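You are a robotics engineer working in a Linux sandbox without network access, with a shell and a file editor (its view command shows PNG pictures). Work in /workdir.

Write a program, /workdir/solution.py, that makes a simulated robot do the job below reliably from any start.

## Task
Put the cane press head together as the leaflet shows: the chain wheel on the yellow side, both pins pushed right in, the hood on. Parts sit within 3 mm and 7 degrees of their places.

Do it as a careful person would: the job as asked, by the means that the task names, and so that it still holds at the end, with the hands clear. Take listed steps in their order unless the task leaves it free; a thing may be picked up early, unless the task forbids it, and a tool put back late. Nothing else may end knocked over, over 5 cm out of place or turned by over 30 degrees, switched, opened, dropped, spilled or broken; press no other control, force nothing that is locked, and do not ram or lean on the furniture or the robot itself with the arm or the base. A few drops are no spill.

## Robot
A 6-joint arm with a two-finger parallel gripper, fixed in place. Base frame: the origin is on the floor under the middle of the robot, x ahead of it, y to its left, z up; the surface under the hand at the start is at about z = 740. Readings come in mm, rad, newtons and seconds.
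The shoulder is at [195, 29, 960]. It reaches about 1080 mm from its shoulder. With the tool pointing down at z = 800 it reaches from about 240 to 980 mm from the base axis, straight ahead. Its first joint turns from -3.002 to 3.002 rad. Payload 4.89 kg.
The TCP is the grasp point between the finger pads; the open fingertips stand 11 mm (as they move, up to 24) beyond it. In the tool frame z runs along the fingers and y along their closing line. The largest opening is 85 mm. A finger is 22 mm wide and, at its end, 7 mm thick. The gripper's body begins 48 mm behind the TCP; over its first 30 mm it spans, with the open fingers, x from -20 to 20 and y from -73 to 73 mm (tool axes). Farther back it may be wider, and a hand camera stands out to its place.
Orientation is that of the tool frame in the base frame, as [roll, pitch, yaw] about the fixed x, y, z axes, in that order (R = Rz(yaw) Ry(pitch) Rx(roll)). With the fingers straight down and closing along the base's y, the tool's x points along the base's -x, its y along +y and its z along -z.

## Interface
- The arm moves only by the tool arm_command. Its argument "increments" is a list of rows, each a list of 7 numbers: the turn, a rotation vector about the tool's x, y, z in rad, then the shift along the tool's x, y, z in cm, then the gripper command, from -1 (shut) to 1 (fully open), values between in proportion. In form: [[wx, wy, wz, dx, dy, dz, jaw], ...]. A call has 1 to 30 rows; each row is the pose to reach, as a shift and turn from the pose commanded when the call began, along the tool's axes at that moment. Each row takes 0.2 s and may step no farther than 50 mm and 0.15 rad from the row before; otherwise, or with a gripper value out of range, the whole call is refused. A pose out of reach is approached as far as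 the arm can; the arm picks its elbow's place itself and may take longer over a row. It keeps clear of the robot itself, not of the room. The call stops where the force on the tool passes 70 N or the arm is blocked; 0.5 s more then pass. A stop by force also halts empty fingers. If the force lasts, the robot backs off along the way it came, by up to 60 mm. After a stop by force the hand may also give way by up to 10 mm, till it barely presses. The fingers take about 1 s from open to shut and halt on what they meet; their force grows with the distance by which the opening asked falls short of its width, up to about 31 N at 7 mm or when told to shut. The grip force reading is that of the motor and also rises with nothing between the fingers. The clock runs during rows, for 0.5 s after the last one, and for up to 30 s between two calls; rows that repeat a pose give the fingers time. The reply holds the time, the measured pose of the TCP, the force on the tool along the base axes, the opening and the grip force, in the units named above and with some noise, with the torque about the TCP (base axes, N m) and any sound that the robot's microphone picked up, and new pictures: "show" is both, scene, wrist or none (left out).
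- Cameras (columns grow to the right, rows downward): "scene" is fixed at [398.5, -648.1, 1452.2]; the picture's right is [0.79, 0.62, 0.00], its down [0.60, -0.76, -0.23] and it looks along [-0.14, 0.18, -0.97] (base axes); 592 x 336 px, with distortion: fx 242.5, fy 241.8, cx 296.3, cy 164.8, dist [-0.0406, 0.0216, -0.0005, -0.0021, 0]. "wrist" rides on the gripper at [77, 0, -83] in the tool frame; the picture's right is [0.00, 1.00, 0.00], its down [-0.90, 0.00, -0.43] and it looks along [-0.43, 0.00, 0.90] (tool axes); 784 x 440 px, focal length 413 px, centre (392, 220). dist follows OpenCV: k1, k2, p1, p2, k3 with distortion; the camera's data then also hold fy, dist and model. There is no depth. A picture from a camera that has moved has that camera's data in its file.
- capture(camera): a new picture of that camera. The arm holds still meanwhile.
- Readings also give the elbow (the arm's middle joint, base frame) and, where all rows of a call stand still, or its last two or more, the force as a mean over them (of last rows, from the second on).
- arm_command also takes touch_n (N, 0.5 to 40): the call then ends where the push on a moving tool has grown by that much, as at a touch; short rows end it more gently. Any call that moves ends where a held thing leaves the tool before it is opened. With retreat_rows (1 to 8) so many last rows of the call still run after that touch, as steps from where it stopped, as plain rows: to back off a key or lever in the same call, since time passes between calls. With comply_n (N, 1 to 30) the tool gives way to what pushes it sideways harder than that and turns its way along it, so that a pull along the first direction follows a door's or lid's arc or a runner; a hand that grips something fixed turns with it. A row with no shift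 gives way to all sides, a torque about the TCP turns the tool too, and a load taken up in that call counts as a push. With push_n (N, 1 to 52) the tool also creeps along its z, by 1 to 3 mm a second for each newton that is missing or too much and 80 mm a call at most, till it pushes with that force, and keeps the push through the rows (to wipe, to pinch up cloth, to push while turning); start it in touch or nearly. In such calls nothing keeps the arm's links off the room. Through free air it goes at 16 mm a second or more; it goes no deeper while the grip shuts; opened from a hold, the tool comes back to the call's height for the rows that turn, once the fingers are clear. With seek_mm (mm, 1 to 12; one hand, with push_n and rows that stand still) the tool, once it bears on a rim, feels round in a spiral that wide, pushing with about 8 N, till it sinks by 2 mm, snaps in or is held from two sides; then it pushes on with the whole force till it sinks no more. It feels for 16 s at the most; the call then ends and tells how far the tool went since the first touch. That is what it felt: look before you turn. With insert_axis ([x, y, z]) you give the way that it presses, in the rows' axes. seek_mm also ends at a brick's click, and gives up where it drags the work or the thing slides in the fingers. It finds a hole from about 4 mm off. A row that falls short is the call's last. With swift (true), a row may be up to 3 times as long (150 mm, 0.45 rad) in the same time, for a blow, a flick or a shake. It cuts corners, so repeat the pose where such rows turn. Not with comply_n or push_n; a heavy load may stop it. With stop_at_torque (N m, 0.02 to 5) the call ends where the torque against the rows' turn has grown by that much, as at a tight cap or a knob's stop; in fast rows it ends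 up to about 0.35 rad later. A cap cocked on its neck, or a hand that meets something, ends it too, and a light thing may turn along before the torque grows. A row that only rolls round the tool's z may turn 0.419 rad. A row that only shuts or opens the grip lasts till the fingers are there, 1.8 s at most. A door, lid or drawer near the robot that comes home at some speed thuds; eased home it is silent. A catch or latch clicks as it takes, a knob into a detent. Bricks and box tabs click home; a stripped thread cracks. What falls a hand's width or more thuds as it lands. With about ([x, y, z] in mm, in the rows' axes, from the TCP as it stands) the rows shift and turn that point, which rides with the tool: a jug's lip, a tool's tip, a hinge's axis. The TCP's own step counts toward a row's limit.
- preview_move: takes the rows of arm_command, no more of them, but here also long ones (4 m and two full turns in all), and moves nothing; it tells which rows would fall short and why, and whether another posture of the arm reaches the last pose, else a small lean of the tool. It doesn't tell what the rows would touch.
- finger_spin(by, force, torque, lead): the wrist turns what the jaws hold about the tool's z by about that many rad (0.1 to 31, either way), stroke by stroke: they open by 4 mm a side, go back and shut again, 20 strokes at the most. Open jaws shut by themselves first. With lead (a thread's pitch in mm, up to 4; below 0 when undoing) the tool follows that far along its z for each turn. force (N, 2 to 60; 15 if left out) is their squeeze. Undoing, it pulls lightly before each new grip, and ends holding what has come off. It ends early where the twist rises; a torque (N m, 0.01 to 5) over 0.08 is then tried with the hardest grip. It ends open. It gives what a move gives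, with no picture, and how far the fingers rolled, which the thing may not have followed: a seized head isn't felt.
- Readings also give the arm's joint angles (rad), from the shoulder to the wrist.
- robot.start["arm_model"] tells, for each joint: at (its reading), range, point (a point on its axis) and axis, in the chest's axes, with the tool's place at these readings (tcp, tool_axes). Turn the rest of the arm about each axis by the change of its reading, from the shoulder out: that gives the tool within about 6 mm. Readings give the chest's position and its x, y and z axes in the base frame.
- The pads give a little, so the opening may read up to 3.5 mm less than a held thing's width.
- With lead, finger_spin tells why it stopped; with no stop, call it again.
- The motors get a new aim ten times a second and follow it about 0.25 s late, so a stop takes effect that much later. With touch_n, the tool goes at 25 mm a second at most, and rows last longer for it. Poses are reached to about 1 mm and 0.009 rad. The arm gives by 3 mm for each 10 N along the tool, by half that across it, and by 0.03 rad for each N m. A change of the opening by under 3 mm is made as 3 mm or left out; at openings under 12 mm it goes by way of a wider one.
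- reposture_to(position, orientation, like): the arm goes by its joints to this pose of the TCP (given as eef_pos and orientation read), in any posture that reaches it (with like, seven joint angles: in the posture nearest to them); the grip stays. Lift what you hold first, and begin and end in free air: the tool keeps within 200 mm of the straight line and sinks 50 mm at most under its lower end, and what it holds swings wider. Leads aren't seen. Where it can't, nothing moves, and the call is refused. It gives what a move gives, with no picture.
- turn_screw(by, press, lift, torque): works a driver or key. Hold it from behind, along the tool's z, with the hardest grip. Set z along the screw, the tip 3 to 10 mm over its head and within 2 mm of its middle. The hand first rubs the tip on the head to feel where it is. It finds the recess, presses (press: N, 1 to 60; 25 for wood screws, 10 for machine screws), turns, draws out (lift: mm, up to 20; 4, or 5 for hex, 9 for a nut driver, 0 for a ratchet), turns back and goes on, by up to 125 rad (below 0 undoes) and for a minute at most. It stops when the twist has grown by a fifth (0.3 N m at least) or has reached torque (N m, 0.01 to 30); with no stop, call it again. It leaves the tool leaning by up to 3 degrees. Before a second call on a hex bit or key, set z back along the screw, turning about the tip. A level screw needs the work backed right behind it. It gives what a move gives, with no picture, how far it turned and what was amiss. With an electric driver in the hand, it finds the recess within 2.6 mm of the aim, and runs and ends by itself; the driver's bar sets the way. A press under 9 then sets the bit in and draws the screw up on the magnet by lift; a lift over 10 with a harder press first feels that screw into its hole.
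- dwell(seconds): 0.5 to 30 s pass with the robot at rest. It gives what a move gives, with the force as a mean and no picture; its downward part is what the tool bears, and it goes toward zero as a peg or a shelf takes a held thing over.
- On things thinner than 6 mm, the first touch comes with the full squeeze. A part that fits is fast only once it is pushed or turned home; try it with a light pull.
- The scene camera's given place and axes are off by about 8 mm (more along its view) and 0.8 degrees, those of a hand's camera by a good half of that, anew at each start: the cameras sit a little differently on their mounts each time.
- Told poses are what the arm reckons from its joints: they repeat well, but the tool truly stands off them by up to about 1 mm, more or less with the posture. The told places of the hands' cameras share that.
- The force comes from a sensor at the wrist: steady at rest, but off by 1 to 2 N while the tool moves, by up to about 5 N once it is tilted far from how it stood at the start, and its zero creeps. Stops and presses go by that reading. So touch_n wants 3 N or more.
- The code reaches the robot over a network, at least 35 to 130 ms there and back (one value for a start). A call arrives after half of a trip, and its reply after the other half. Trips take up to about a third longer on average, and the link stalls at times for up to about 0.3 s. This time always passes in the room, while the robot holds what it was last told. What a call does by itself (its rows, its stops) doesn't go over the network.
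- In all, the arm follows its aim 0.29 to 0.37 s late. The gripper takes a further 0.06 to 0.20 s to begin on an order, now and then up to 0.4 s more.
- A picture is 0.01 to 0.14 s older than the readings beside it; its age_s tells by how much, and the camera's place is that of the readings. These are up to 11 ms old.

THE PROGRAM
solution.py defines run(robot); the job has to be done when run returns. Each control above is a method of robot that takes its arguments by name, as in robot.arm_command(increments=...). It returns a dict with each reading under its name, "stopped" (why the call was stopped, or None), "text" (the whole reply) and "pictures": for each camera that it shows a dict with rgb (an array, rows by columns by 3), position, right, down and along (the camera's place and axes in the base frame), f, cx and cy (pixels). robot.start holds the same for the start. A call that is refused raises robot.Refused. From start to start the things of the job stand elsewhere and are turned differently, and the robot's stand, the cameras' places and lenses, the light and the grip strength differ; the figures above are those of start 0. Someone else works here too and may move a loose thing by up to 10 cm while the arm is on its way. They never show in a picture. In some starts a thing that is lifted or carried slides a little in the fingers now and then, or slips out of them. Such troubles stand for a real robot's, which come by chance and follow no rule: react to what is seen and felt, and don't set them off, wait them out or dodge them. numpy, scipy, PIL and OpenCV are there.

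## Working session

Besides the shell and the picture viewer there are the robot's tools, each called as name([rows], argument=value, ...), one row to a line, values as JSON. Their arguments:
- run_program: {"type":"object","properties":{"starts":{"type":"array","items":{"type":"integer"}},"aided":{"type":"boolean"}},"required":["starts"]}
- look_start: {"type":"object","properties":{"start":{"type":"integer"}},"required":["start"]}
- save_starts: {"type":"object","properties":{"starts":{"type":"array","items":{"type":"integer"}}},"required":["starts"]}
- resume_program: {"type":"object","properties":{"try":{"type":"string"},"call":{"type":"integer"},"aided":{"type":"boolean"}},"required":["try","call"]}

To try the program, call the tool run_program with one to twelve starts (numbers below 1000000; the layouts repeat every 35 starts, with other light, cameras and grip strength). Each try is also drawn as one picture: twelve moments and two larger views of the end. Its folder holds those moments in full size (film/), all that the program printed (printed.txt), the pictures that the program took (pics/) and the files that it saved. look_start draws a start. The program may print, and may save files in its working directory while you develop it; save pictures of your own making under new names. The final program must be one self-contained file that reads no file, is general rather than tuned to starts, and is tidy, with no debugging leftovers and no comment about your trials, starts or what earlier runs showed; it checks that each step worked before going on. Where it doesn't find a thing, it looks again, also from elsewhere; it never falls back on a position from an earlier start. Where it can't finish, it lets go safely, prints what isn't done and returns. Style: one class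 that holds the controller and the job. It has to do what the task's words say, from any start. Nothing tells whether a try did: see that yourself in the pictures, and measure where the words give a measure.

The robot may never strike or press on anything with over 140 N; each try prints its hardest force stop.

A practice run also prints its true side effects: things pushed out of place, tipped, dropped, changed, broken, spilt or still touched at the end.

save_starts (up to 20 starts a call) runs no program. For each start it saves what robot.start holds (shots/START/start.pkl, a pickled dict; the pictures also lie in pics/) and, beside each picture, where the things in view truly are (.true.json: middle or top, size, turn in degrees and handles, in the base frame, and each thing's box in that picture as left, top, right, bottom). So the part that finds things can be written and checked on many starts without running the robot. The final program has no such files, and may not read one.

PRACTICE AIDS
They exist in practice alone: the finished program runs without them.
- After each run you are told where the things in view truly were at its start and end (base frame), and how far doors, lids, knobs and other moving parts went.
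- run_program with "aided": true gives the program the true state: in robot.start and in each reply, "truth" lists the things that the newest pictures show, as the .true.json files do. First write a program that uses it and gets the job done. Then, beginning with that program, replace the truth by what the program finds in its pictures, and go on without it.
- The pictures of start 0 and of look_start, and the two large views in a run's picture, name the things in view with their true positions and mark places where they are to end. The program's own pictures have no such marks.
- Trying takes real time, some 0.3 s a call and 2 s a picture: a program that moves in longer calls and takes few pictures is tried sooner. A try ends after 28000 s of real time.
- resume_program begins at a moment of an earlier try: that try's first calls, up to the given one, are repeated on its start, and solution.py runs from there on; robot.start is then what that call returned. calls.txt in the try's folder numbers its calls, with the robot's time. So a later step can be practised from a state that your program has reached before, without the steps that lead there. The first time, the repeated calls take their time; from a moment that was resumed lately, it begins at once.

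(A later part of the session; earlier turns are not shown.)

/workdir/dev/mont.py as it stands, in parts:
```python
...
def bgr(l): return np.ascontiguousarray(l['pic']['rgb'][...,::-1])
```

run_program(starts=[3,4,9,13,15,21,24,25,27,28,30,34], aided=true)

```text
start 3: the program ran to its end; ended at 28 s after 20 calls; force stops 0; side effects: none; picture: runs/010_start3/film.png
truly, at the start (base frame, mm): cane press frame middle [830.0, -370.0, 823.0], turned -90.0 degrees; bronze bearing middle [927.0, -329.0, 751.0], turned 13.0 degrees; bronze bearing middle [706.0, -372.0, 751.0], turned -105.0 degrees; nylon bearing middle [886.0, -247.0, 758.0], turned -87.0 degrees; nylon bearing middle [711.0, -303.0, 761.0], turned 145.0 degrees; cap bearing middle [890.0, -25.0, 768.0], turned -98.0 degrees; cap bearing middle [753.0, -63.0, 768.0], turned -174.0 degrees; juice pan middle [755.0, 62.0, 755.0], turned 11.0 degrees; locking pin middle [732.0, -137.0, 769.0], turned -87.0 degrees; locking pin middle [735.0, -197.0, 769.0], turned -87.0 degrees; drive roller middle [804.0, -676.0, 778.0], turned -1.0 degrees; plain roller middle [892.0, -674.0, 778.0], turned -1.0 degrees; roller hood middle [674.0, -596.0, 769.0], turned -60.0 degrees
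truly, at the end (base frame, mm): cane press frame middle [830.0, -370.0, 823.0], turned -90.0 degrees; bronze bearing middle [927.0, -329.0, 751.0], turned 13.0 degrees; bronze bearing middle [706.0, -372.0, 751.0], turned -105.0 degrees; nylon bearing middle [886.0, -247.0, 758.0], turned -87.0 degrees; nylon bearing middle [711.0, -303.0, 761.0], turned 145.0 degrees; cap bearing middle [890.0, -25.0, 768.0], turned -98.0 degrees; cap bearing middle [753.0, -63.0, 768.0], turned -174.0 degrees; juice pan middle [755.0, 62.0, 755.0], turned 11.0 degrees; locking pin middle [732.0, -137.0, 769.0], turned -87.0 degrees; locking pin middle [735.0, -197.0, 769.0], turned -87.0 degrees; drive roller middle [804.0, -676.0, 778.0], turned -1.0 degrees; plain roller middle [892.0, -674.0, 778.0], turned -1.0 degrees; roller hood middle [674.0, -596.0, 769.0], turned -60.0 degrees; cane bearing board middle [795.0, -99.0, 755.0], turned -87.0 degrees
scan 2.0 [ 0.1  0.3  0.3 -0.1  0.1  0. ] 10 0.09
cal 5.8 [-0.7  0.2 -0.3 -0.   0.  -0.2] 0 0.05
cal 9.2 [-0.3  0.  -0.5  0.1  0.1  0. ] 35 0.05
cal 12.6 [ 0.   0.1 -0.8  0.1 -0.  -0.2] 0 0.04
survey 16.2 [ 1.3 -0.2 -0.8  0.2 -0.2 -0.1] 3 0.05
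survey 18.4 [-0.2 -0.   0.1 -0.3  0.1  0.3] 11 0.04
survey 20.8 [-0.3 -0.2 -0.   0.2 -0.   0.2] 10 0.04
survey 22.9 [ 0.3  0.6  0.1  0.1  0.2 -0.2] 4 0.05
survey 25.4 [-0.7 -0.1 -0.6 -0.  -0.  -0. ] 3 0.05
survey 27.6 [ 0.  -0.2  0.2 -0.2  0.   0. ] 10 0.04

start 4: the program ran to its end; ended at 29 s after 20 calls; force stops 0; side effects: none; picture: runs/010_start4/film.png
truly, at the start (base frame, mm): cane press frame middle [743.0, 211.0, 823.0], turned -56.0 degrees; bronze bearing middle [439.0, 255.0, 758.0], turned 171.0 degrees; bronze bearing middle [528.0, 154.0, 751.0], turned 85.0 degrees; nylon bearing middle [584.0, 532.0, 771.0], turned -82.0 degrees; nylon bearing middle [453.0, 531.0, 753.0], turned -155.0 degrees; cap bearing middle [391.0, 496.0, 758.0], turned -154.0 degrees; cap bearing middle [384.0, 334.0, 768.0], turned 145.0 degrees; juice pan middle [472.0, 396.0, 760.0], turned -137.0 degrees; locking pin middle [509.0, 319.0, 769.0], turned -45.0 degrees; locking pin middle [551.0, 276.0, 769.0], turned -45.0 degrees; drive roller middle [930.0, 3.0, 778.0], turned 44.0 degrees; plain roller middle [992.0, 66.0, 778.0], turned 44.0 degrees; roller hood middle [796.0, -69.0, 769.0], turned 144.0 degrees; cane bearing board middle [530.0, 389.0, 755.0], turned -45.0 degrees
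truly, at the end (base frame, mm): cane press frame middle [743.0, 211.0, 823.0], turned -56.0 degrees; bronze bearing middle [439.0, 255.0, 758.0], turned 171.0 degrees; bronze bearing middle [528.0, 154.0, 751.0], turned 85.0 degrees; nylon bearing middle [584.0, 532.0, 771.0], turned -82.0 degrees; nylon bearing middle [453.0, 531.0, 753.0], turned -155.0 degrees; cap bearing middle [391.0, 496.0, 758.0], turned -154.0 degrees; cap bearing middle [384.0, 334.0, 768.0], turned 145.0 degrees; juice pan middle [472.0, 396.0, 760.0], turned -137.0 degrees; locking pin middle [509.0, 319.0, 769.0], turned -45.0 degrees; locking pin middle [551.0, 276.0, 769.0], turned -45.0 degrees; drive roller middle [930.0, 3.0, 778.0], turned 44.0 degrees; plain roller middle [992.0, 66.0, 778.0], turned 44.0 degrees; roller hood middle [796.0, -69.0, 769.0], turned 144.0 degrees; cane bearing board middle [530.0, 389.0, 755.0], turned -45.0 degrees
scan 2.4 [-0.2  0.4  0.5  0.1  0.1  0.1] 10 0.1
cal 6.2 [-0.2 -0.3  0.3  0.2  0.1  0.1] 0 0.06
cal 9.6 [-0.2  0.2  0.3 -0.1 -0.  -0.1] 35 0.05
cal 12.9 [-0.1 -0.   0.4 -0.1 -0.1  0.1] 0 0.05
survey 16.5 [-0.   0.1 -0.1  0.1  0.2 -0.2] 10 0.05
survey 18.5 [-0.3 -0.6 -0.5  0.1 -0.2  0.1] 3 0.04
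survey 21.1 [-0.1  0.2 -0.2 -0.2 -0.2 -0. ] 10 0.04
survey 23.6 [-0.3 -0.3  0.5  0.1 -0.2  0.1] 10 0.05
survey 26.0 [-0.2  0.2  0.1  0.2  0.2  0.1] 10 0.04
survey 28.4 [-0.2 -0.5  0.3  0.  -0.1 -0.1] 10 0.04

start 9: the program ran to its end; ended at 29 s after 20 calls; force stops 0; side effects: none; picture: runs/010_start9/film.png
truly, at the start (base frame, mm): cane press frame middle [643.0, -389.0, 823.0], turned -135.0 degrees; bronze bearing middle [512.0, -283.0, 751.0], turned 149.0 degrees; bronze bearing middle [602.0, -294.0, 751.0], turned -85.0 degrees; nylon bearing middle [721.0, -461.0, 761.0], turned 163.0 degrees; nylon bearing middle [932.0, -283.0, 753.0], turned -82.0 degrees; cap bearing middle [658.0, -117.0, 768.0], turned -48.0 degrees; cap bearing middle [856.0, -312.0, 768.0], turned -171.0 degrees; juice pan middle [906.0, -37.0, 756.0], turned -35.0 degrees; locking pin middle [739.0, -135.0, 769.0], turned -130.0 degrees; locking pin middle [701.0, -182.0, 769.0], turned -130.0 degrees; drive roller middle [415.0, -594.0, 778.0], turned -45.0 degrees; plain roller middle [480.0, -654.0, 778.0], turned -45.0 degrees; roller hood middle [317.0, -493.0, 769.0], turned -115.0 degrees; cane roller board middle [409.0, -584.0, 759.0], turned -135.0 degrees
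truly, at the end (base frame, mm): cane press frame middle [643.0, -389.0, 823.0], turned -135.0 degrees; bronze bearing middle [512.0, -283.0, 751.0], turned 149.0 degrees; bronze bearing middle [602.0, -294.0, 751.0], turned -85.0 degrees; nylon bearing middle [721.0, -461.0, 761.0], turned 163.0 degrees; nylon bearing middle [932.0, -283.0, 753.0], turned -82.0 degrees; cap bearing middle [658.0, -117.0, 768.0], turned -48.0 degrees; cap bearing middle [856.0, -312.0, 768.0], turned -171.0 degrees; juice pan middle [906.0, -37.0, 756.0], turned -35.0 degrees; locking pin middle [739.0, -135.0, 769.0], turned -130.0 degrees; locking pin middle [701.0, -182.0, 769.0], turned -130.0 degrees; drive roller middle [415.0, -594.0, 778.0], turned -45.0 degrees; plain roller middle [480.0, -654.0, 778.0], turned -45.0 degrees; roller hood middle [317.0, -493.0, 769.0], turned -115.0 degrees; cane bearing board middle [811.0, -150.0, 755.0], turned -130.0 degrees
scan 3.0 [-0.1 -0.1 -0.1  0.1 -0.1 -0.1] 10 0.11
cal 6.2 [ 0.2  0.3 -0.3 -0.2  0.1  0.2] 0 0.05
cal 9.6 [-0.5 -0.6 -0.9  0.  -0.  -0.1] 35 0.06
cal 12.8 [-0.4  0.  -0.2  0.   0.2 -0.2] 0 0.06
survey 16.6 [0.3 0.3 0.6 0.1 0.1 0.1] 10 0.05
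survey 18.8 [ 0.2  0.6 -0.5  0.   0.1  0.3] 10 0.04
survey 21.6 [ 0.3 -0.3 -0.  -0.  -0.1 -0. ] 10 0.05
survey 23.9 [ 0.4  0.3 -0.3 -0.4 -0.2 -0.1] 10 0.04
survey 26.3 [ 0.2 -0.1 -0.1  0.  -0.1  0.2] 3 0.05
survey 28.5 [ 0.8 -0.1  0.2  0.   0.1 -0.2] 10 0.04

start 13: the program ran to its end; ended at 27 s after 20 calls; force stops 0; side effects: none; picture: runs/010_start13/film.png
truly, at the start (base frame, mm): cane press frame middle [499.0, -621.0, 823.0], turned -130.0 degrees; bronze bearing middle [513.0, -273.0, 751.0], turned -76.0 degrees; bronze bearing middle [446.0, -499.0, 751.0], turned -156.0 degrees; nylon bearing middle [611.0, -522.0, 753.0], turned 104.0 degrees; nylon bearing middle [727.0, -397.0, 771.0], turned 67.0 degrees; cap bearing middle [787.0, -263.0, 763.0], turned 111.0 degrees; cap bearing middle [700.0, -182.0, 768.0], turned -15.0 degrees; juice pan middle [860.0, -328.0, 757.0], turned -57.0 degrees; locking pin middle [617.0, -324.0, 769.0], turned -139.0 degrees; locking pin middle [572.0, -363.0, 769.0], turned -139.0 degrees; drive roller middle [273.0, -794.0, 778.0], turned -50.0 degrees; plain roller middle [332.0, -860.0, 778.0], turned -50.0 degrees; roller hood middle [209.0, -754.0, 769.0], turned 39.0 degrees
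truly, at the end (base frame, mm): cane press frame middle [499.0, -621.0, 823.0], turned -130.0 degrees; bronze bearing middle [513.0, -273.0, 751.0], turned -76.0 degrees; bronze bearing middle [446.0, -499.0, 751.0], turned -156.0 degrees; nylon bearing middle [611.0, -522.0, 753.0], turned 104.0 degrees; nylon bearing middle [727.0, -397.0, 771.0], turned 67.0 degrees; cap bearing middle [787.0, -263.0, 763.0], turned 111.0 degrees; cap bearing middle [700.0, -182.0, 768.0], turned -15.0 degrees; juice pan middle [860.0, -328.0, 757.0], turned -57.0 degrees; locking pin middle [617.0, -324.0, 769.0], turned -139.0 degrees; locking pin middle [572.0, -363.0, 769.0], turned -139.0 degrees; drive roller middle [273.0, -794.0, 778.0], turned -50.0 degrees; plain roller middle [332.0, -860.0, 778.0], turned -50.0 degrees; roller hood middle [209.0, -754.0, 769.0], turned 39.0 degrees; cane bearing board middle [686.0, -351.0, 755.0], turned -139.0 degrees
scan 2.8 [ 0.3 -0.5  0.   0.1  0.1 -0. ] 10 0.1
cal 5.8 [ 0.5  0.3 -0.2  0.1  0.1  0.1] 0 0.06
cal 9.2 [ 0.4  0.  -0.1  0.2 -0.1 -0.2] 35 0.06
cal 12.3 [ 0.1  0.  -0.4 -0.  -0.2  0.1] 0 0.05
survey 15.9 [-0.3 -0.8  0.3  0.1 -0.1  0.1] 10 0.05
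survey 17.9 [-0.6  0.3 -0.1 -0.1 -0.   0.1] 4 0.05
survey 20.5 [ 0.4  0.1  0.4 -0.1 -0.2 -0.1] 10 0.04
survey 22.6 [-0.  -0.1  0.5 -0.1  0.  -0. ] 3 0.04
survey 25.0 [ 0.5  0.8  0.  -0.1  0.2  0. ] 3 0.04
survey 27.1 [ 0.2  0.1  1.   0.1  0.1 -0. ] 10 0.04

start 15: the program ran to its end; ended at 29 s after 20 calls; force stops 0; side effects: none; picture: runs/010_start15/film.png
truly, at the start (base frame, mm): cane press frame middle [852.0, -327.0, 823.0], turned -107.0 degrees; bronze bearing middle [923.0, 101.0, 751.0], turned 179.0 degrees; bronze bearing middle [744.0, -2.0, 761.0], turned -147.0 degrees; nylon bearing middle [624.0, -170.0, 761.0], turned 137.0 degrees; nylon bearing middle [981.0, -77.0, 757.0], turned 58.0 degrees; cap bearing middle [715.0, -271.0, 758.0], turned 71.0 degrees; cap bearing middle [757.0, 95.0, 763.0], turned 154.0 degrees; juice pan middle [836.0, 116.0, 756.0], turned 82.0 degrees; locking pin middle [735.0, -84.0, 769.0], turned -90.0 degrees; locking pin middle [735.0, -144.0, 769.0], turned -90.0 degrees; drive roller middle [805.0, -611.0, 778.0], turned -1.0 degrees; plain roller middle [893.0, -611.0, 778.0], turned -1.0 degrees; roller hood middle [678.0, -629.0, 769.0], turned 134.0 degrees
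truly, at the end (base frame, mm): cane press frame middle [852.0, -327.0, 823.0], turned -107.0 degrees; bronze bearing middle [923.0, 101.0, 751.0], turned 179.0 degrees; bronze bearing middle [744.0, -2.0, 761.0], turned -147.0 degrees; nylon bearing middle [624.0, -170.0, 761.0], turned 137.0 degrees; nylon bearing middle [981.0, -77.0, 757.0], turned 58.0 degrees; cap bearing middle [715.0, -271.0, 758.0], turned 71.0 degrees; cap bearing middle [757.0, 95.0, 763.0], turned 154.0 degrees; juice pan middle [836.0, 116.0, 756.0], turned 82.0 degrees; locking pin middle [735.0, -84.0, 769.0], turned -90.0 degrees; locking pin middle [735.0, -144.0, 769.0], turned -90.0 degrees; drive roller middle [805.0, -611.0, 778.0], turned -1.0 degrees; plain roller middle [893.0, -611.0, 778.0], turned -1.0 degrees; roller hood middle [678.0, -629.0, 769.0], turned 134.0 degrees; cane bearing board middle [800.0, -50.0, 755.0], turned -90.0 degrees
scan 3.0 [ 0.4  0.1  0.1 -0.   0.  -0. ] 10 0.09
cal 7.2 [-0.3  0.  -0.2  0.1  0.1 -0. ] 0 0.05
cal 10.7 [ 0.3 -0.1  0.4  0.2 -0.1  0.1] 35 0.06
cal 14.2 [-0.5  0.8 -0.4  0.  -0.2 -0.1] 0 0.06
survey 17.8 [-0.4 -0.3 -0.9 -0.1  0.   0.2] 10 0.05
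survey 19.9 [ 0.3  0.9 -0.2  0.2 -0.   0. ] 4 0.04
survey 22.5 [ 0.4 -0.2 -0.2  0.2  0.  -0.2] 10 0.04
survey 24.8 [ 0.1  0.1  0.4  0.1 -0.1  0. ] 4 0.04
survey 27.2 [ 0.1 -0.2  0.7  0.  -0.  -0.1] 4 0.05
survey 29.2 [ 0.4  0.5  0.3 -0.1  0.  -0.1] 10 0.04

start 21: the program ran to its end; ended at 26 s after 20 calls; force stops 0; side effects: none; picture: runs/010_start21/film.png
truly, at the start (base frame, mm): cane press frame middle [855.0, -328.0, 823.0], turned -95.0 degrees; bronze bearing middle [688.0, 100.0, 756.0], turned -44.0 degrees; bronze bearing middle [680.0, -215.0, 751.0], turned -126.0 degrees; nylon bearing middle [972.0, 56.0, 761.0], turned 149.0 degrees; nylon bearing middle [972.0, -38.0, 765.0], turned 74.0 degrees; cap bearing middle [622.0, -170.0, 758.0], turned -13.0 degrees; cap bearing middle [867.0, -94.0, 768.0], turned 99.0 degrees; juice pan middle [710.0, -28.0, 760.0], turned 5.0 degrees; locking pin middle [735.0, -84.0, 769.0], turned -90.0 degrees; locking pin middle [735.0, -144.0, 769.0], turned -90.0 degrees; drive roller middle [804.0, -600.0, 778.0], turned 2.0 degrees; plain roller middle [891.0, -594.0, 778.0], turned 2.0 degrees; roller hood middle [662.0, -509.0, 769.0], turned 70.0 degrees
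truly, at the end (base frame, mm): cane press frame middle [855.0, -328.0, 823.0], turned -95.0 degrees; bronze bearing middle [688.0, 100.0, 756.0], turned -44.0 degrees; bronze bearing middle [680.0, -215.0, 751.0], turned -126.0 degrees; nylon bearing middle [972.0, 56.0, 761.0], turned 149.0 degrees; nylon bearing middle [972.0, -38.0, 765.0], turned 74.0 degrees; cap bearing middle [622.0, -170.0, 758.0], turned -13.0 degrees; cap bearing middle [867.0, -94.0, 768.0], turned 99.0 degrees; juice pan middle [710.0, -28.0, 760.0], turned 5.0 degrees; locking pin middle [735.0, -84.0, 769.0], turned -90.0 degrees; locking pin middle [735.0, -144.0, 769.0], turned -90.0 degrees; drive roller middle [804.0, -600.0, 778.0], turned 2.0 degrees; plain roller middle [891.0, -594.0, 778.0], turned 2.0 degrees; roller hood middle [662.0, -509.0, 769.0], turned 70.0 degrees; cane bearing board middle [800.0, -50.0, 755.0], turned -90.0 degrees
scan 2.3 [ 0.5 -0.1 -0.   0.1 -0.1  0. ] 10 0.09
cal 5.5 [-0.3  0.1 -0.3  0.1 -0.  -0. ] 0 0.04
cal 8.8 [ 0.2  0.  -0.4 -0.2 -0.2 -0. ] 35 0.04
cal 12.1 [ 0.5  0.2  0.1 -0.1 -0.1  0.2] 0 0.04
survey 15.6 [-0.5 -0.  -0.2  0.   0.  -0. ] 3 0.04
survey 17.6 [-0.3  0.3 -0.   0.1 -0.   0.1] 11 0.05
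survey 19.9 [ 0.2  0.5 -0.   0.1 -0.1  0.1] 10 0.04
survey 22.0 [ 0.4  0.4  0.3 -0.2  0.2  0.1] 4 0.04
survey 24.4 [ 0.5  0.3  0.   0.3 -0.   0.2] 4 0.04
survey 26.4 [ 0.1 -0.1  0.3 -0.   0.1 -0.3] 10 0.04

start 24: the program ran to its end; ended at 28 s after 20 calls; force stops 0; side effects: none; picture: runs/010_start24/film.png
truly, at the start (base frame, mm): cane press frame middle [673.0, -484.0, 823.0], turned -121.0 degrees; bronze bearing middle [988.0, -319.0, 751.0], turned 18.0 degrees; bronze bearing middle [885.0, -361.0, 761.0], turned 43.0 degrees; nylon bearing middle [844.0, -327.0, 771.0], turned 137.0 degrees; nylon bearing middle [901.0, -103.0, 761.0], turned -31.0 degrees; cap bearing middle [962.0, -186.0, 757.0], turned 138.0 degrees; cap bearing middle [767.0, -112.0, 768.0], turned 157.0 degrees; juice pan middle [559.0, -296.0, 750.0], turned -50.0 degrees; locking pin middle [743.0, -226.0, 769.0], turned -135.0 degrees; locking pin middle [701.0, -268.0, 769.0], turned -135.0 degrees; drive roller middle [431.0, -652.0, 778.0], turned -45.0 degrees; plain roller middle [495.0, -713.0, 778.0], turned -45.0 degrees; roller hood middle [388.0, -515.0, 769.0], turned -171.0 degrees
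truly, at the end (base frame, mm): cane press frame middle [673.0, -484.0, 823.0], turned -121.0 degrees; bronze bearing middle [988.0, -319.0, 751.0], turned 18.0 degrees; bronze bearing middle [885.0, -361.0, 761.0], turned 43.0 degrees; nylon bearing middle [844.0, -327.0, 771.0], turned 137.0 degrees; nylon bearing middle [901.0, -103.0, 761.0], turned -31.0 degrees; cap bearing middle [962.0, -186.0, 757.0], turned 138.0 degrees; cap bearing middle [767.0, -112.0, 768.0], turned 157.0 degrees; juice pan middle [559.0, -296.0, 750.0], turned -50.0 degrees; locking pin middle [743.0, -226.0, 769.0], turned -135.0 degrees; locking pin middle [701.0, -268.0, 769.0], turned -135.0 degrees; drive roller middle [431.0, -652.0, 778.0], turned -45.0 degrees; plain roller middle [495.0, -713.0, 778.0], turned -45.0 degrees; roller hood middle [388.0, -515.0, 769.0], turned -171.0 degrees; cane bearing board middle [813.0, -247.0, 755.0], turned -135.0 degrees
scan 2.6 [-0.7 -0.3  0.7 -0.1 -0.  -0. ] 10 0.09
cal 5.8 [-0.2 -0.3  0.3 -0.   0.3  0. ] 0 0.05
cal 9.3 [-0.3 -0.2 -0.6  0.2  0.1 -0.2] 35 0.05
cal 12.6 [ 0.6  0.4 -0.1  0.  -0.1 -0. ] 0 0.04
survey 16.2 [-0.1  0.1  0.   0.1 -0.1 -0.2] 10 0.04
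survey 18.3 [ 0.5 -0.3 -0.3  0.1 -0.1 -0. ] 3 0.04
survey 21.0 [-0.2  0.5 -0.6 -0.1  0.1  0.1] 10 0.04
survey 23.2 [-0.5  0.3 -0.2  0.2 -0.1  0. ] 3 0.05
survey 25.7 [-1.  -0.2 -0.3  0.2 -0.   0.2] 3 0.05
survey 27.9 [-0.3 -0.5 -0.2 -0.2 -0.1  0. ] 10 0.04

start 25: the program ran to its end; ended at 30 s after 20 calls; force stops 0; side effects: none; picture: runs/010_start25/film.png
truly, at the start (base frame, mm): cane press frame middle [619.0, 603.0, 823.0], turned -40.0 degrees; bronze bearing middle [448.0, 496.0, 751.0], turned 121.0 degrees; bronze bearing middle [433.0, 778.0, 761.0], turned 128.0 degrees; nylon bearing middle [300.0, 904.0, 761.0], turned 126.0 degrees; nylon bearing middle [484.0, 556.0, 761.0], turned -141.0 degrees; cap bearing middle [481.0, 689.0, 768.0], turned 75.0 degrees; cap bearing middle [322.0, 769.0, 768.0], turned 151.0 degrees; juice pan middle [442.0, 914.0, 756.0], turned -156.0 degrees; locking pin middle [347.0, 665.0, 769.0], turned -45.0 degrees; locking pin middle [390.0, 623.0, 769.0], turned -45.0 degrees; drive roller middle [770.0, 370.0, 778.0], turned 45.0 degrees; plain roller middle [830.0, 435.0, 778.0], turned 45.0 degrees; roller hood middle [632.0, 306.0, 769.0], turned -72.0 degrees
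truly, at the end (base frame, mm): cane press frame middle [619.0, 603.0, 823.0], turned -40.0 degrees; bronze bearing middle [448.0, 496.0, 751.0], turned 121.0 degrees; bronze bearing middle [433.0, 778.0, 761.0], turned 128.0 degrees; nylon bearing middle [300.0, 904.0, 761.0], turned 126.0 degrees; nylon bearing middle [484.0, 556.0, 761.0], turned -141.0 degrees; cap bearing middle [481.0, 689.0, 768.0], turned 75.0 degrees; cap bearing middle [322.0, 769.0, 768.0], turned 151.0 degrees; juice pan middle [442.0, 914.0, 756.0], turned -156.0 degrees; locking pin middle [347.0, 665.0, 769.0], turned -45.0 degrees; locking pin middle [390.0, 623.0, 769.0], turned -45.0 degrees; drive roller middle [770.0, 370.0, 778.0], turned 45.0 degrees; plain roller middle [830.0, 435.0, 778.0], turned 45.0 degrees; roller hood middle [632.0, 306.0, 769.0], turned -72.0 degrees; cane bearing board middle [369.0, 736.0, 755.0], turned -45.0 degrees
scan 3.6 [ 0.1 -0.3  0.1 -0.   0.2 -0. ] 10 0.09
cal 7.6 [-0.2  0.1  0.2 -0.2  0.1 -0.1] 0 0.06
cal 11.1 [-0.2  0.2  0.   0.2  0.1  0.3] 35 0.05
cal 14.5 [-0.9  0.3  0.3  0.2 -0.1 -0. ] 0 0.05
survey 18.1 [-0.4  0.3 -0.7  0.2  0.3 -0. ] 10 0.04
survey 20.1 [ 0.1  0.5 -0.4  0.  -0.   0.1] 4 0.05
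survey 22.8 [ 0.8 -0.2  0.1  0.1  0.  -0.3] 10 0.05
survey 25.0 [ 0.6  0.3  0.2  0.   0.2 -0.2] 4 0.05
survey 27.4 [-0.6 -0.5  0.   0.1 -0.   0.2] 4 0.04
survey 29.4 [-0.4 -0.2 -0.  -0.2 -0.2  0. ] 10 0.04

start 27: the program ran to its end; ended at 28 s after 20 calls; force stops 0; side effects: none; picture: runs/010_start27/film.png
truly, at the start (base frame, mm): cane press frame middle [346.0, -724.0, 823.0], turned -134.0 degrees; bronze bearing middle [597.0, -442.0, 761.0], turned -36.0 degrees; bronze bearing middle [522.0, -380.0, 761.0], turned -10.0 degrees; nylon bearing middle [750.0, -534.0, 761.0], turned -146.0 degrees; nylon bearing middle [439.0, -818.0, 761.0], turned -174.0 degrees; cap bearing middle [394.0, -407.0, 753.0], turned -77.0 degrees; cap bearing middle [354.0, -451.0, 757.0], turned -172.0 degrees; juice pan middle [654.0, -482.0, 758.0], turned -152.0 degrees; locking pin middle [445.0, -520.0, 769.0], turned -135.0 degrees; locking pin middle [402.0, -562.0, 769.0], turned -135.0 degrees; drive roller middle [155.0, -922.0, 778.0], turned -45.0 degrees; roller hood middle [125.0, -794.0, 769.0], turned -106.0 degrees; cane bearing board middle [515.0, -541.0, 755.0], turned -135.0 degrees
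truly, at the end (base frame, mm): cane press frame middle [346.0, -724.0, 823.0], turned -134.0 degrees; bronze bearing middle [597.0, -442.0, 761.0], turned -36.0 degrees; bronze bearing middle [522.0, -380.0, 761.0], turned -10.0 degrees; nylon bearing middle [750.0, -534.0, 761.0], turned -146.0 degrees; nylon bearing middle [439.0, -818.0, 761.0], turned -174.0 degrees; cap bearing middle [394.0, -407.0, 753.0], turned -77.0 degrees; cap bearing middle [354.0, -451.0, 757.0], turned -172.0 degrees; juice pan middle [654.0, -482.0, 758.0], turned -152.0 degrees; locking pin middle [445.0, -520.0, 769.0], turned -135.0 degrees; locking pin middle [402.0, -562.0, 769.0], turned -135.0 degrees; drive roller middle [155.0, -922.0, 778.0], turned -45.0 degrees; roller hood middle [125.0, -794.0, 769.0], turned -106.0 degrees; cane bearing board middle [515.0, -541.0, 755.0], turned -135.0 degrees
scan 2.8 [ 0.3  0.7  0.5 -0.  -0.1  0.2] 10 0.09
cal 6.3 [-0.2  0.2 -0.3  0.2 -0.1 -0.2] 0 0.06
cal 9.7 [-0.2 -0.3  0.  -0.2 -0.1  0. ] 35 0.06
cal 12.9 [-0.2 -0.   0.2  0.   0.   0.1] 0 0.05
survey 16.5 [ 0.4 -0.2 -0.1  0.2  0.3 -0. ] 10 0.06
survey 18.4 [ 0.   0.2 -0.9 -0.3 -0.   0.1] 4 0.04
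survey 20.9 [-0.3 -0.4  0.5  0.2 -0.1  0.1] 10 0.05
survey 23.0 [-0.   0.8  0.8  0.1  0.   0. ] 3 0.05
survey 25.3 [-0.  -0.   0.2 -0.1  0.  -0. ] 10 0.05
survey 27.6 [-0.1 -0.3  0.3 -0.1 -0.1  0.2] 10 0.04

start 28: the program ran to its end; ended at 29 s after 20 calls; force stops 0; side effects: none; picture: runs/010_start28/film.png
truly, at the start (base frame, mm): cane press frame middle [685.0, 359.0, 823.0], turned -49.0 degrees; bronze bearing middle [601.0, 472.0, 757.0], turned -147.0 degrees; bronze bearing middle [397.0, 706.0, 751.0], turned -19.0 degrees; nylon bearing middle [544.0, 646.0, 771.0], turned -149.0 degrees; nylon bearing middle [504.0, 354.0, 761.0], turned 12.0 degrees; cap bearing middle [540.0, 729.0, 753.0], turned 41.0 degrees; cap bearing middle [456.0, 681.0, 768.0], turned 53.0 degrees; juice pan middle [543.0, 544.0, 760.0], turned 41.0 degrees; locking pin middle [438.0, 460.0, 769.0], turned -45.0 degrees; locking pin middle [480.0, 418.0, 769.0], turned -45.0 degrees; drive roller middle [851.0, 155.0, 778.0], turned 45.0 degrees; plain roller middle [912.0, 219.0, 778.0], turned 45.0 degrees; roller hood middle [783.0, 53.0, 769.0], turned 26.0 degrees; cane bearing board middle [460.0, 530.0, 755.0], turned -45.0 degrees
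truly, at the end (base frame, mm): cane press frame middle [685.0, 359.0, 823.0], turned -49.0 degrees; bronze bearing middle [601.0, 472.0, 757.0], turned -147.0 degrees; bronze bearing middle [397.0, 706.0, 751.0], turned -19.0 degrees; nylon bearing middle [544.0, 646.0, 771.0], turned -149.0 degrees; nylon bearing middle [504.0, 354.0, 761.0], turned 12.0 degrees; cap bearing middle [540.0, 729.0, 753.0], turned 41.0 degrees; cap bearing middle [456.0, 681.0, 768.0], turned 53.0 degrees; juice pan middle [543.0, 544.0, 760.0], turned 41.0 degrees; locking pin middle [438.0, 460.0, 769.0], turned -45.0 degrees; locking pin middle [480.0, 418.0, 769.0], turned -45.0 degrees; drive roller middle [851.0, 155.0, 778.0], turned 45.0 degrees; roller hood middle [783.0, 53.0, 769.0], turned 26.0 degrees; cane bearing board middle [460.0, 530.0, 755.0], turned -45.0 degrees
scan 3.0 [ 0.6  0.3  0.   0.  -0.2  0.2] 10 0.1
cal 6.9 [-0.4 -0.   0.   0.1  0.1 -0.2] 0 0.06
cal 10.3 [ 0.4  0.8 -0.2  0.1 -0.1  0.2] 35 0.07
cal 13.7 [-0.1 -0.2 -0.4 -0.   0.2  0.1] 0 0.05
survey 17.5 [-0.7  0.1 -0.  -0.1  0.1 -0.4] 10 0.05
survey 19.4 [-0.3  0.3  0.3 -0.  -0.2 -0.1] 3 0.05
survey 22.0 [-0.5  0.3 -0.1  0.  -0.1  0. ] 10 0.06
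survey 24.4 [-0.6  0.2 -0.1 -0.1  0.2  0. ] 10 0.05
survey 26.8 [-0.6  0.   0.2  0.1 -0.   0.1] 10 0.05
survey 29.1 [-0.3 -0.3  0.9  0.2  0.1  0.4] 10 0.04

start 30: the program ran to its end; ended at 29 s after 20 calls; force stops 0; side effects: none; picture: runs/010_start30/film.png
truly, at the start (base frame, mm): cane press frame middle [762.0, -310.0, 823.0], turned -94.0 degrees; bronze bearing middle [520.0, -160.0, 751.0], turned -102.0 degrees; bronze bearing middle [547.0, -217.0, 751.0], turned 125.0 degrees; nylon bearing middle [877.0, -24.0, 753.0], turned 124.0 degrees; nylon bearing middle [820.0, -71.0, 771.0], turned 83.0 degrees; cap bearing middle [706.0, 107.0, 757.0], turned -21.0 degrees; cap bearing middle [796.0, 105.0, 758.0], turned 176.0 degrees; juice pan middle [552.0, 68.0, 760.0], turned -54.0 degrees; locking pin middle [635.0, -84.0, 769.0], turned -90.0 degrees; locking pin middle [635.0, -144.0, 769.0], turned -90.0 degrees; drive roller middle [713.0, -573.0, 778.0], turned -2.0 degrees; plain roller middle [801.0, -573.0, 778.0], turned -2.0 degrees; roller hood middle [596.0, -639.0, 769.0], turned -75.0 degrees; cane bearing board middle [700.0, -50.0, 755.0], turned -90.0 degrees
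truly, at the end (base frame, mm): cane press frame middle [762.0, -310.0, 823.0], turned -94.0 degrees; bronze bearing middle [520.0, -160.0, 751.0], turned -102.0 degrees; bronze bearing middle [547.0, -217.0, 751.0], turned 125.0 degrees; nylon bearing middle [877.0, -24.0, 753.0], turned 124.0 degrees; nylon bearing middle [820.0, -71.0, 771.0], turned 83.0 degrees; cap bearing middle [706.0, 107.0, 757.0], turned -21.0 degrees; cap bearing middle [796.0, 105.0, 758.0], turned 176.0 degrees; juice pan middle [552.0, 68.0, 760.0], turned -54.0 degrees; locking pin middle [635.0, -84.0, 769.0], turned -90.0 degrees; locking pin middle [635.0, -144.0, 769.0], turned -90.0 degrees; drive roller middle [713.0, -573.0, 778.0], turned -2.0 degrees; plain roller middle [801.0, -573.0, 778.0], turned -2.0 degrees; roller hood middle [596.0, -639.0, 769.0], turned -75.0 degrees; cane bearing board middle [700.0, -50.0, 755.0], turned -90.0 degrees
scan 2.5 [0.1 0.3 0.  0.2 0.1 0.2] 10 0.1
cal 5.4 [ 0.3  0.6 -0.1  0.  -0.1  0.2] 0 0.04
cal 9.0 [ 0.1  0.3  0.1 -0.1 -0.1 -0. ] 35 0.05
cal 12.6 [ 0.4  0.3 -0.3  0.1 -0.2 -0.1] 0 0.05
survey 16.3 [-0.5 -0.2  0.7 -0.  -0.1  0. ] 10 0.06
survey 18.6 [-0.   0.6 -0.1  0.1 -0.  -0.2] 4 0.05
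survey 21.4 [-0.2  0.8 -0.7  0.1  0.   0.3] 10 0.05
survey 24.0 [ 0.5  0.3  0.  -0.1  0.2 -0.1] 3 0.07
survey 26.6 [ 0.   0.3 -1.  -0.2 -0.3 -0.1] 10 0.06
survey 29.2 [-0.4 -0.3 -0.4 -0.1 -0.2  0.1] 10 0.05

start 34: the program ran to its end; ended at 30 s after 20 calls; force stops 0; side effects: none; picture: runs/010_start34/film.png
truly, at the start (base frame, mm): cane press frame middle [556.0, -504.0, 823.0], turned -121.0 degrees; bronze bearing middle [842.0, -238.0, 761.0], turned -1.0 degrees; bronze bearing middle [922.0, -233.0, 756.0], turned 179.0 degrees; nylon bearing middle [570.0, -324.0, 753.0], turned 148.0 degrees; nylon bearing middle [743.0, -492.0, 757.0], turned 158.0 degrees; cap bearing middle [870.0, -191.0, 758.0], turned 38.0 degrees; cap bearing middle [913.0, -356.0, 763.0], turned -132.0 degrees; juice pan middle [730.0, -149.0, 760.0], turned -24.0 degrees; locking pin middle [684.0, -267.0, 769.0], turned -132.0 degrees; locking pin middle [645.0, -312.0, 769.0], turned -132.0 degrees; drive roller middle [357.0, -707.0, 778.0], turned -46.0 degrees; plain roller middle [421.0, -769.0, 778.0], turned -46.0 degrees; roller hood middle [239.0, -635.0, 769.0], turned 77.0 degrees; cane roller board middle [351.0, -698.0, 759.0], turned -136.0 degrees
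truly, at the end (base frame, mm): cane press frame middle [556.0, -504.0, 823.0], turned -121.0 degrees; bronze bearing middle [842.0, -238.0, 761.0], turned -1.0 degrees; bronze bearing middle [922.0, -233.0, 756.0], turned 179.0 degrees; nylon bearing middle [570.0, -324.0, 753.0], turned 148.0 degrees; nylon bearing middle [743.0, -492.0, 757.0], turned 158.0 degrees; cap bearing middle [870.0, -191.0, 758.0], turned 38.0 degrees; cap bearing middle [913.0, -356.0, 763.0], turned -132.0 degrees; juice pan middle [730.0, -149.0, 760.0], turned -24.0 degrees; locking pin middle [684.0, -267.0, 769.0], turned -132.0 degrees; locking pin middle [645.0, -312.0, 769.0], turned -132.0 degrees; drive roller middle [357.0, -707.0, 778.0], turned -46.0 degrees; plain roller middle [421.0, -769.0, 778.0], turned -46.0 degrees; roller hood middle [239.0, -635.0, 769.0], turned 77.0 degrees; cane bearing board middle [756.0, -284.0, 755.0], turned -132.0 degrees
scan 3.4 [-0.3  0.2  0.3  0.   0.   0.2] 10 0.11
cal 6.8 [ 0.5 -0.6  0.   0.2  0.1 -0.3] 0 0.06
cal 10.2 [ 0.4  0.1  0.4  0.2 -0.   0.1] 35 0.06
cal 13.8 [ 0.2  0.3 -0.7  0.1 -0.3 -0.1] 0 0.05
survey 17.6 [ 0.7 -0.3 -0.2  0.  -0.2  0.1] 10 0.05
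survey 19.6 [ 0.2  0.5  0.3 -0.   0.1  0.1] 3 0.05
survey 22.2 [-0.2 -0.1 -0.   0.1  0.  -0. ] 10 0.05
survey 24.6 [ 0.2 -0.3  0.1  0.2 -0.1  0.1] 10 0.05
survey 27.0 [ 0.4  0.4 -0.8 -0.   0.1  0. ] 10 0.05
survey 29.5 [ 0.2 -0.2 -0.1 -0.2 -0.2 -0.2] 10 0.05
```

```bash
cd /workdir && cat dev/mont.py && cat dev/fitdim.py && python -c "
import pickle,sys
sys.path.insert(0,'dev')
from mont import *
import cv2
d=pickle.load(open('runs/010_start34/log.pkl','rb'))
print(d['log'][0]['pic'].keys()); print(d['log'][0]['truth'][0])
ims=[bgr(e['pic']['rgb']) if False else e['pic']['rgb'][:,:,::-1] for e in d['log']]
import numpy as np
ims=[cv2.resize(i,None,fx=.8,fy=.8,interpolation=cv2.INTER_AREA) for i in ims]
ims+=[ims[0]*0]*2
cv2.imwrite('tmp/a.png',np.vstack([np.hstack(ims[i:i+3]) for i in range(0,12,3)]))
"
```

```text
import cv2,numpy as np,pickle
def mont(ims,cols,path,labels=None):
    ims=[im.copy() for im in ims]
    if labels is not None:
        for im,l in zip(ims,labels): cv2.putText(im,str(l),(5,22),0,0.7,(0,255,255),2)
    while len(ims)%cols: ims.append(np.zeros_like(ims[0]))
    cv2.imwrite(path,np.vstack([np.hstack(ims[i:i+cols]) for i in range(0,len(ims),cols)]))
def bgr(l): return np.ascontiguousarray(l['pic']['rgb'][...,::-1])
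# offline: fit dimensions + poses + hand-eye
import sys; sys.path.insert(0,'/workdir/dev')
from geo import *
import pickle
from scipy.ndimage import map_coordinates
def camT(p):
    R=Rotation.from_matrix(np.array([p['right'],p['down'],p['along']]).T).as_matrix()
    return pose(p['position'],R)
def prj(p,P): return np.c_[p['cx']+p['f']*P[:,0]/P[:,2],p['cy']+p['f']*P[:,1]/P[:,2]]-0.5
FM=np.zeros((440,784),np.uint8)
cv2.fillPoly(FM,[np.array([(60,440),(205,296),(238,296),(250,350),(200,440)]),np.array([(724,440),(590,296),(550,296),(536,350),(590,440)])],1)
FM=cv2.dilate(FM,np.ones((35,35),np.uint8))
def feat(p):
    return cv2.GaussianBlur(np.sqrt(p['rgb'].astype(np.float32)/255),(0,0),0.7)
def search(im,uv,n,w):
    s=np.arange(-w-1,w+1.01,0.5)
    t=n[:,::-1]*[1,-1]
    pr=0
    for k in (-1,0,1):
        P=(uv[:,None]+n[:,None]*s[None,:,None]+k*t[:,None]).astype(np.float32)
        pr=pr+cv2.remap(im,P[...,0],P[...,1],cv2.INTER_CUBIC,borderMode=cv2.BORDER_REPLICATE)/3
    g=np.linalg.norm(pr[:,2:]-pr[:,:-2],axis=2); s=s[1:-1]
    pk=(g[:,1:-1]>=g[:,:-2])&(g[:,1:-1]>=g[:,2:])
    sc=np.where(pk,np.sqrt(g[:,1:-1])*np.exp(-0.5*(s[1:-1]/(0.7*w))**2),0)
    k=sc.argmax(1)+1; i=np.arange(len(k))
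    a,b,c=g[i,k-1],g[i,k],g[i,k+1]
    off=s[k]+0.5*0.5*(a-c)/np.minimum(a-2*b+c,-1e-9)
    return off,np.where(sc.max(1)>0,b,0)
def fit(pics,build,dims,free,T,he,fit_he=False,dof=(0,1,2,3,4,5),ws=(12,8,5,3,2,2,1.5,1.5),spacing=2.0,perview=0,draw=None,sel=None):
    ims=[feat(p) for p in pics]; dims=dict(dims)
    V=[np.zeros(6) for p in pics]
    for w in ws:
        S=Shape(build(dims),spacing)
        obs=[]
        for p,im,v in zip(pics,ims,V):
            M=inv(camT(p)@twist(he)@twist(v))@T
            idx,out=S.visible(inv(M)[:3,3])
            if sel is not None: idx=idx[sel(S.point[idx],dims)]
            uv=prj(p,apply(M,S.point[idx])); tg=unit(prj(p,apply(M,S.point[idx]+S.along[idx]*0.1))-uv); n=tg[:,::-1]*[1,-1]
            ok=(uv>8).all(1)&(uv<[776,432]).all(1); ok[ok]=FM[uv[ok,1].astype(int),uv[ok,0].astype(int)]==0
            if not ok.any(): obs.append(None); continue
            idx,uv,n=idx[ok],uv[ok],n[ok]
            off,g=search(im,uv,n,w)
            wt=np.clip((g-0.008)/0.03,0,1)
            obs.append((idx,uv+n*off[:,None],n,wt))
        nd=len(free); npose=len(dof)
        def unpack(x):
            d=dict(dims); 
            for k,nm in enumerate(free): d[nm]+=x[k]
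            v=np.zeros(6); v[list(dof)]=x[nd:nd+npose]; v[3:]/=100
            h=he+(x[nd+npose:nd+npose+6]*[1,1,1,.01,.01,.01] if fit_he else 0)
            VV=[V[i]+x[nd+npose+6+6*i:][:6]*[1,1,1,.01,.01,.01] for i in range(len(V))] if perview else V
            return d,T@twist(v),h,VV
        def res(x):
            d,T2,h,VV=unpack(x); C=np.vstack(build(d)); r=[]
            for p,o,v in zip(pics,obs,VV):
                if o is None: continue
                ij=S.ij[o[0]]; a,b=C[ij[:,0].astype(int)],C[ij[:,1].astype(int)]
                P=a+(b-a)*ij[:,2:3]
                r.append(((prj(p,apply(inv(camT(p)@twist(h)@twist(v))@T2,P))-o[1])*o[2]).sum(1))
            if perview: r.append((np.array(VV)*[1,1,1,500,500,500]).ravel()*perview)
            return np.concatenate(r)
        W=np.concatenate([o[3] for o in obs if o is not None]); nW=len(W)
        x=np.zeros(nd+npose+6+(6*len(V) if perview else 0)); r=res(x)
        J=np.array([(res(x+1e-3*e)-r)/1e-3 for e in np.eye(len(x))]).T
        for it in range(6):
            rr=r+J@x; ww=np.ones(len(r)); ww[:nW]=W/(1+(rr[:nW]/(0.3*w))**2)
            x=-np.linalg.solve(J.T@(J*ww[:,None])+0.05*np.eye(len(x)),J.T@(ww*r))
        dims,T,he,V=unpack(x)
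    rr=(r+J@x)[:nW]
    print('median res',np.median(np.abs(rr[W>0.5])).round(3),'n',nW,{k:round(float(dims[k]),2) for k in free})
    print('pose',T[:3,3].round(2),Rotation.from_matrix(T[:3,:3]).as_euler('xyz',degrees=True).round(2),'he',he[:3].round(2),np.degrees(he[3:]).round(3))
    if perview: print('per view sd',np.std(V,0)[:3].round(2),np.degrees(np.std(V,0)[3:]).round(3))
    out=[]
    S=Shape(build(dims),spacing/2)
    for p,v in zip(pics,V):
        M=inv(camT(p)@twist(he)@twist(v))@T; idx,_=S.visible(inv(M)[:3,3]); uv=prj(p,apply(M,S.point[idx]))
        lo=np.clip(uv.min(0)-10,0,[700,400]); hi=np.clip(uv.max(0)+10,50,[784,440]); c=(lo+hi)/2; h=(hi-lo).max()/2; k=300/h
        A=np.array([[-k,0,300+k*c[0]],[0,-k,300+k*c[1]]])
        im=cv2.warpAffine((255*(p['rgb'][...,::-1]/255.)**0.7).astype(np.uint8),A,(600,600),flags=cv2.INTER_CUBIC)
        for q in uv@A[:,:2].T+A[:,2]: cv2.circle(im,(int(q[0]*16),int(q[1]*16)),10,(255,0,255),-1,cv2.LINE_AA,4)
        out.append(im)
    return dims,T,he,out
dict_keys(['position', 'right', 'down', 'along', 'f', 'cx', 'cy', 'age_s', 'rgb'])
{'name': 'cane press frame', 'centre': [556.0, -504.0, 823.0], 'size': [200.0, 124.0, 166.0], 'yaw': -121.0, 'tilt': 0, 'foot_top_z': [740.0, 906.0]}
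```

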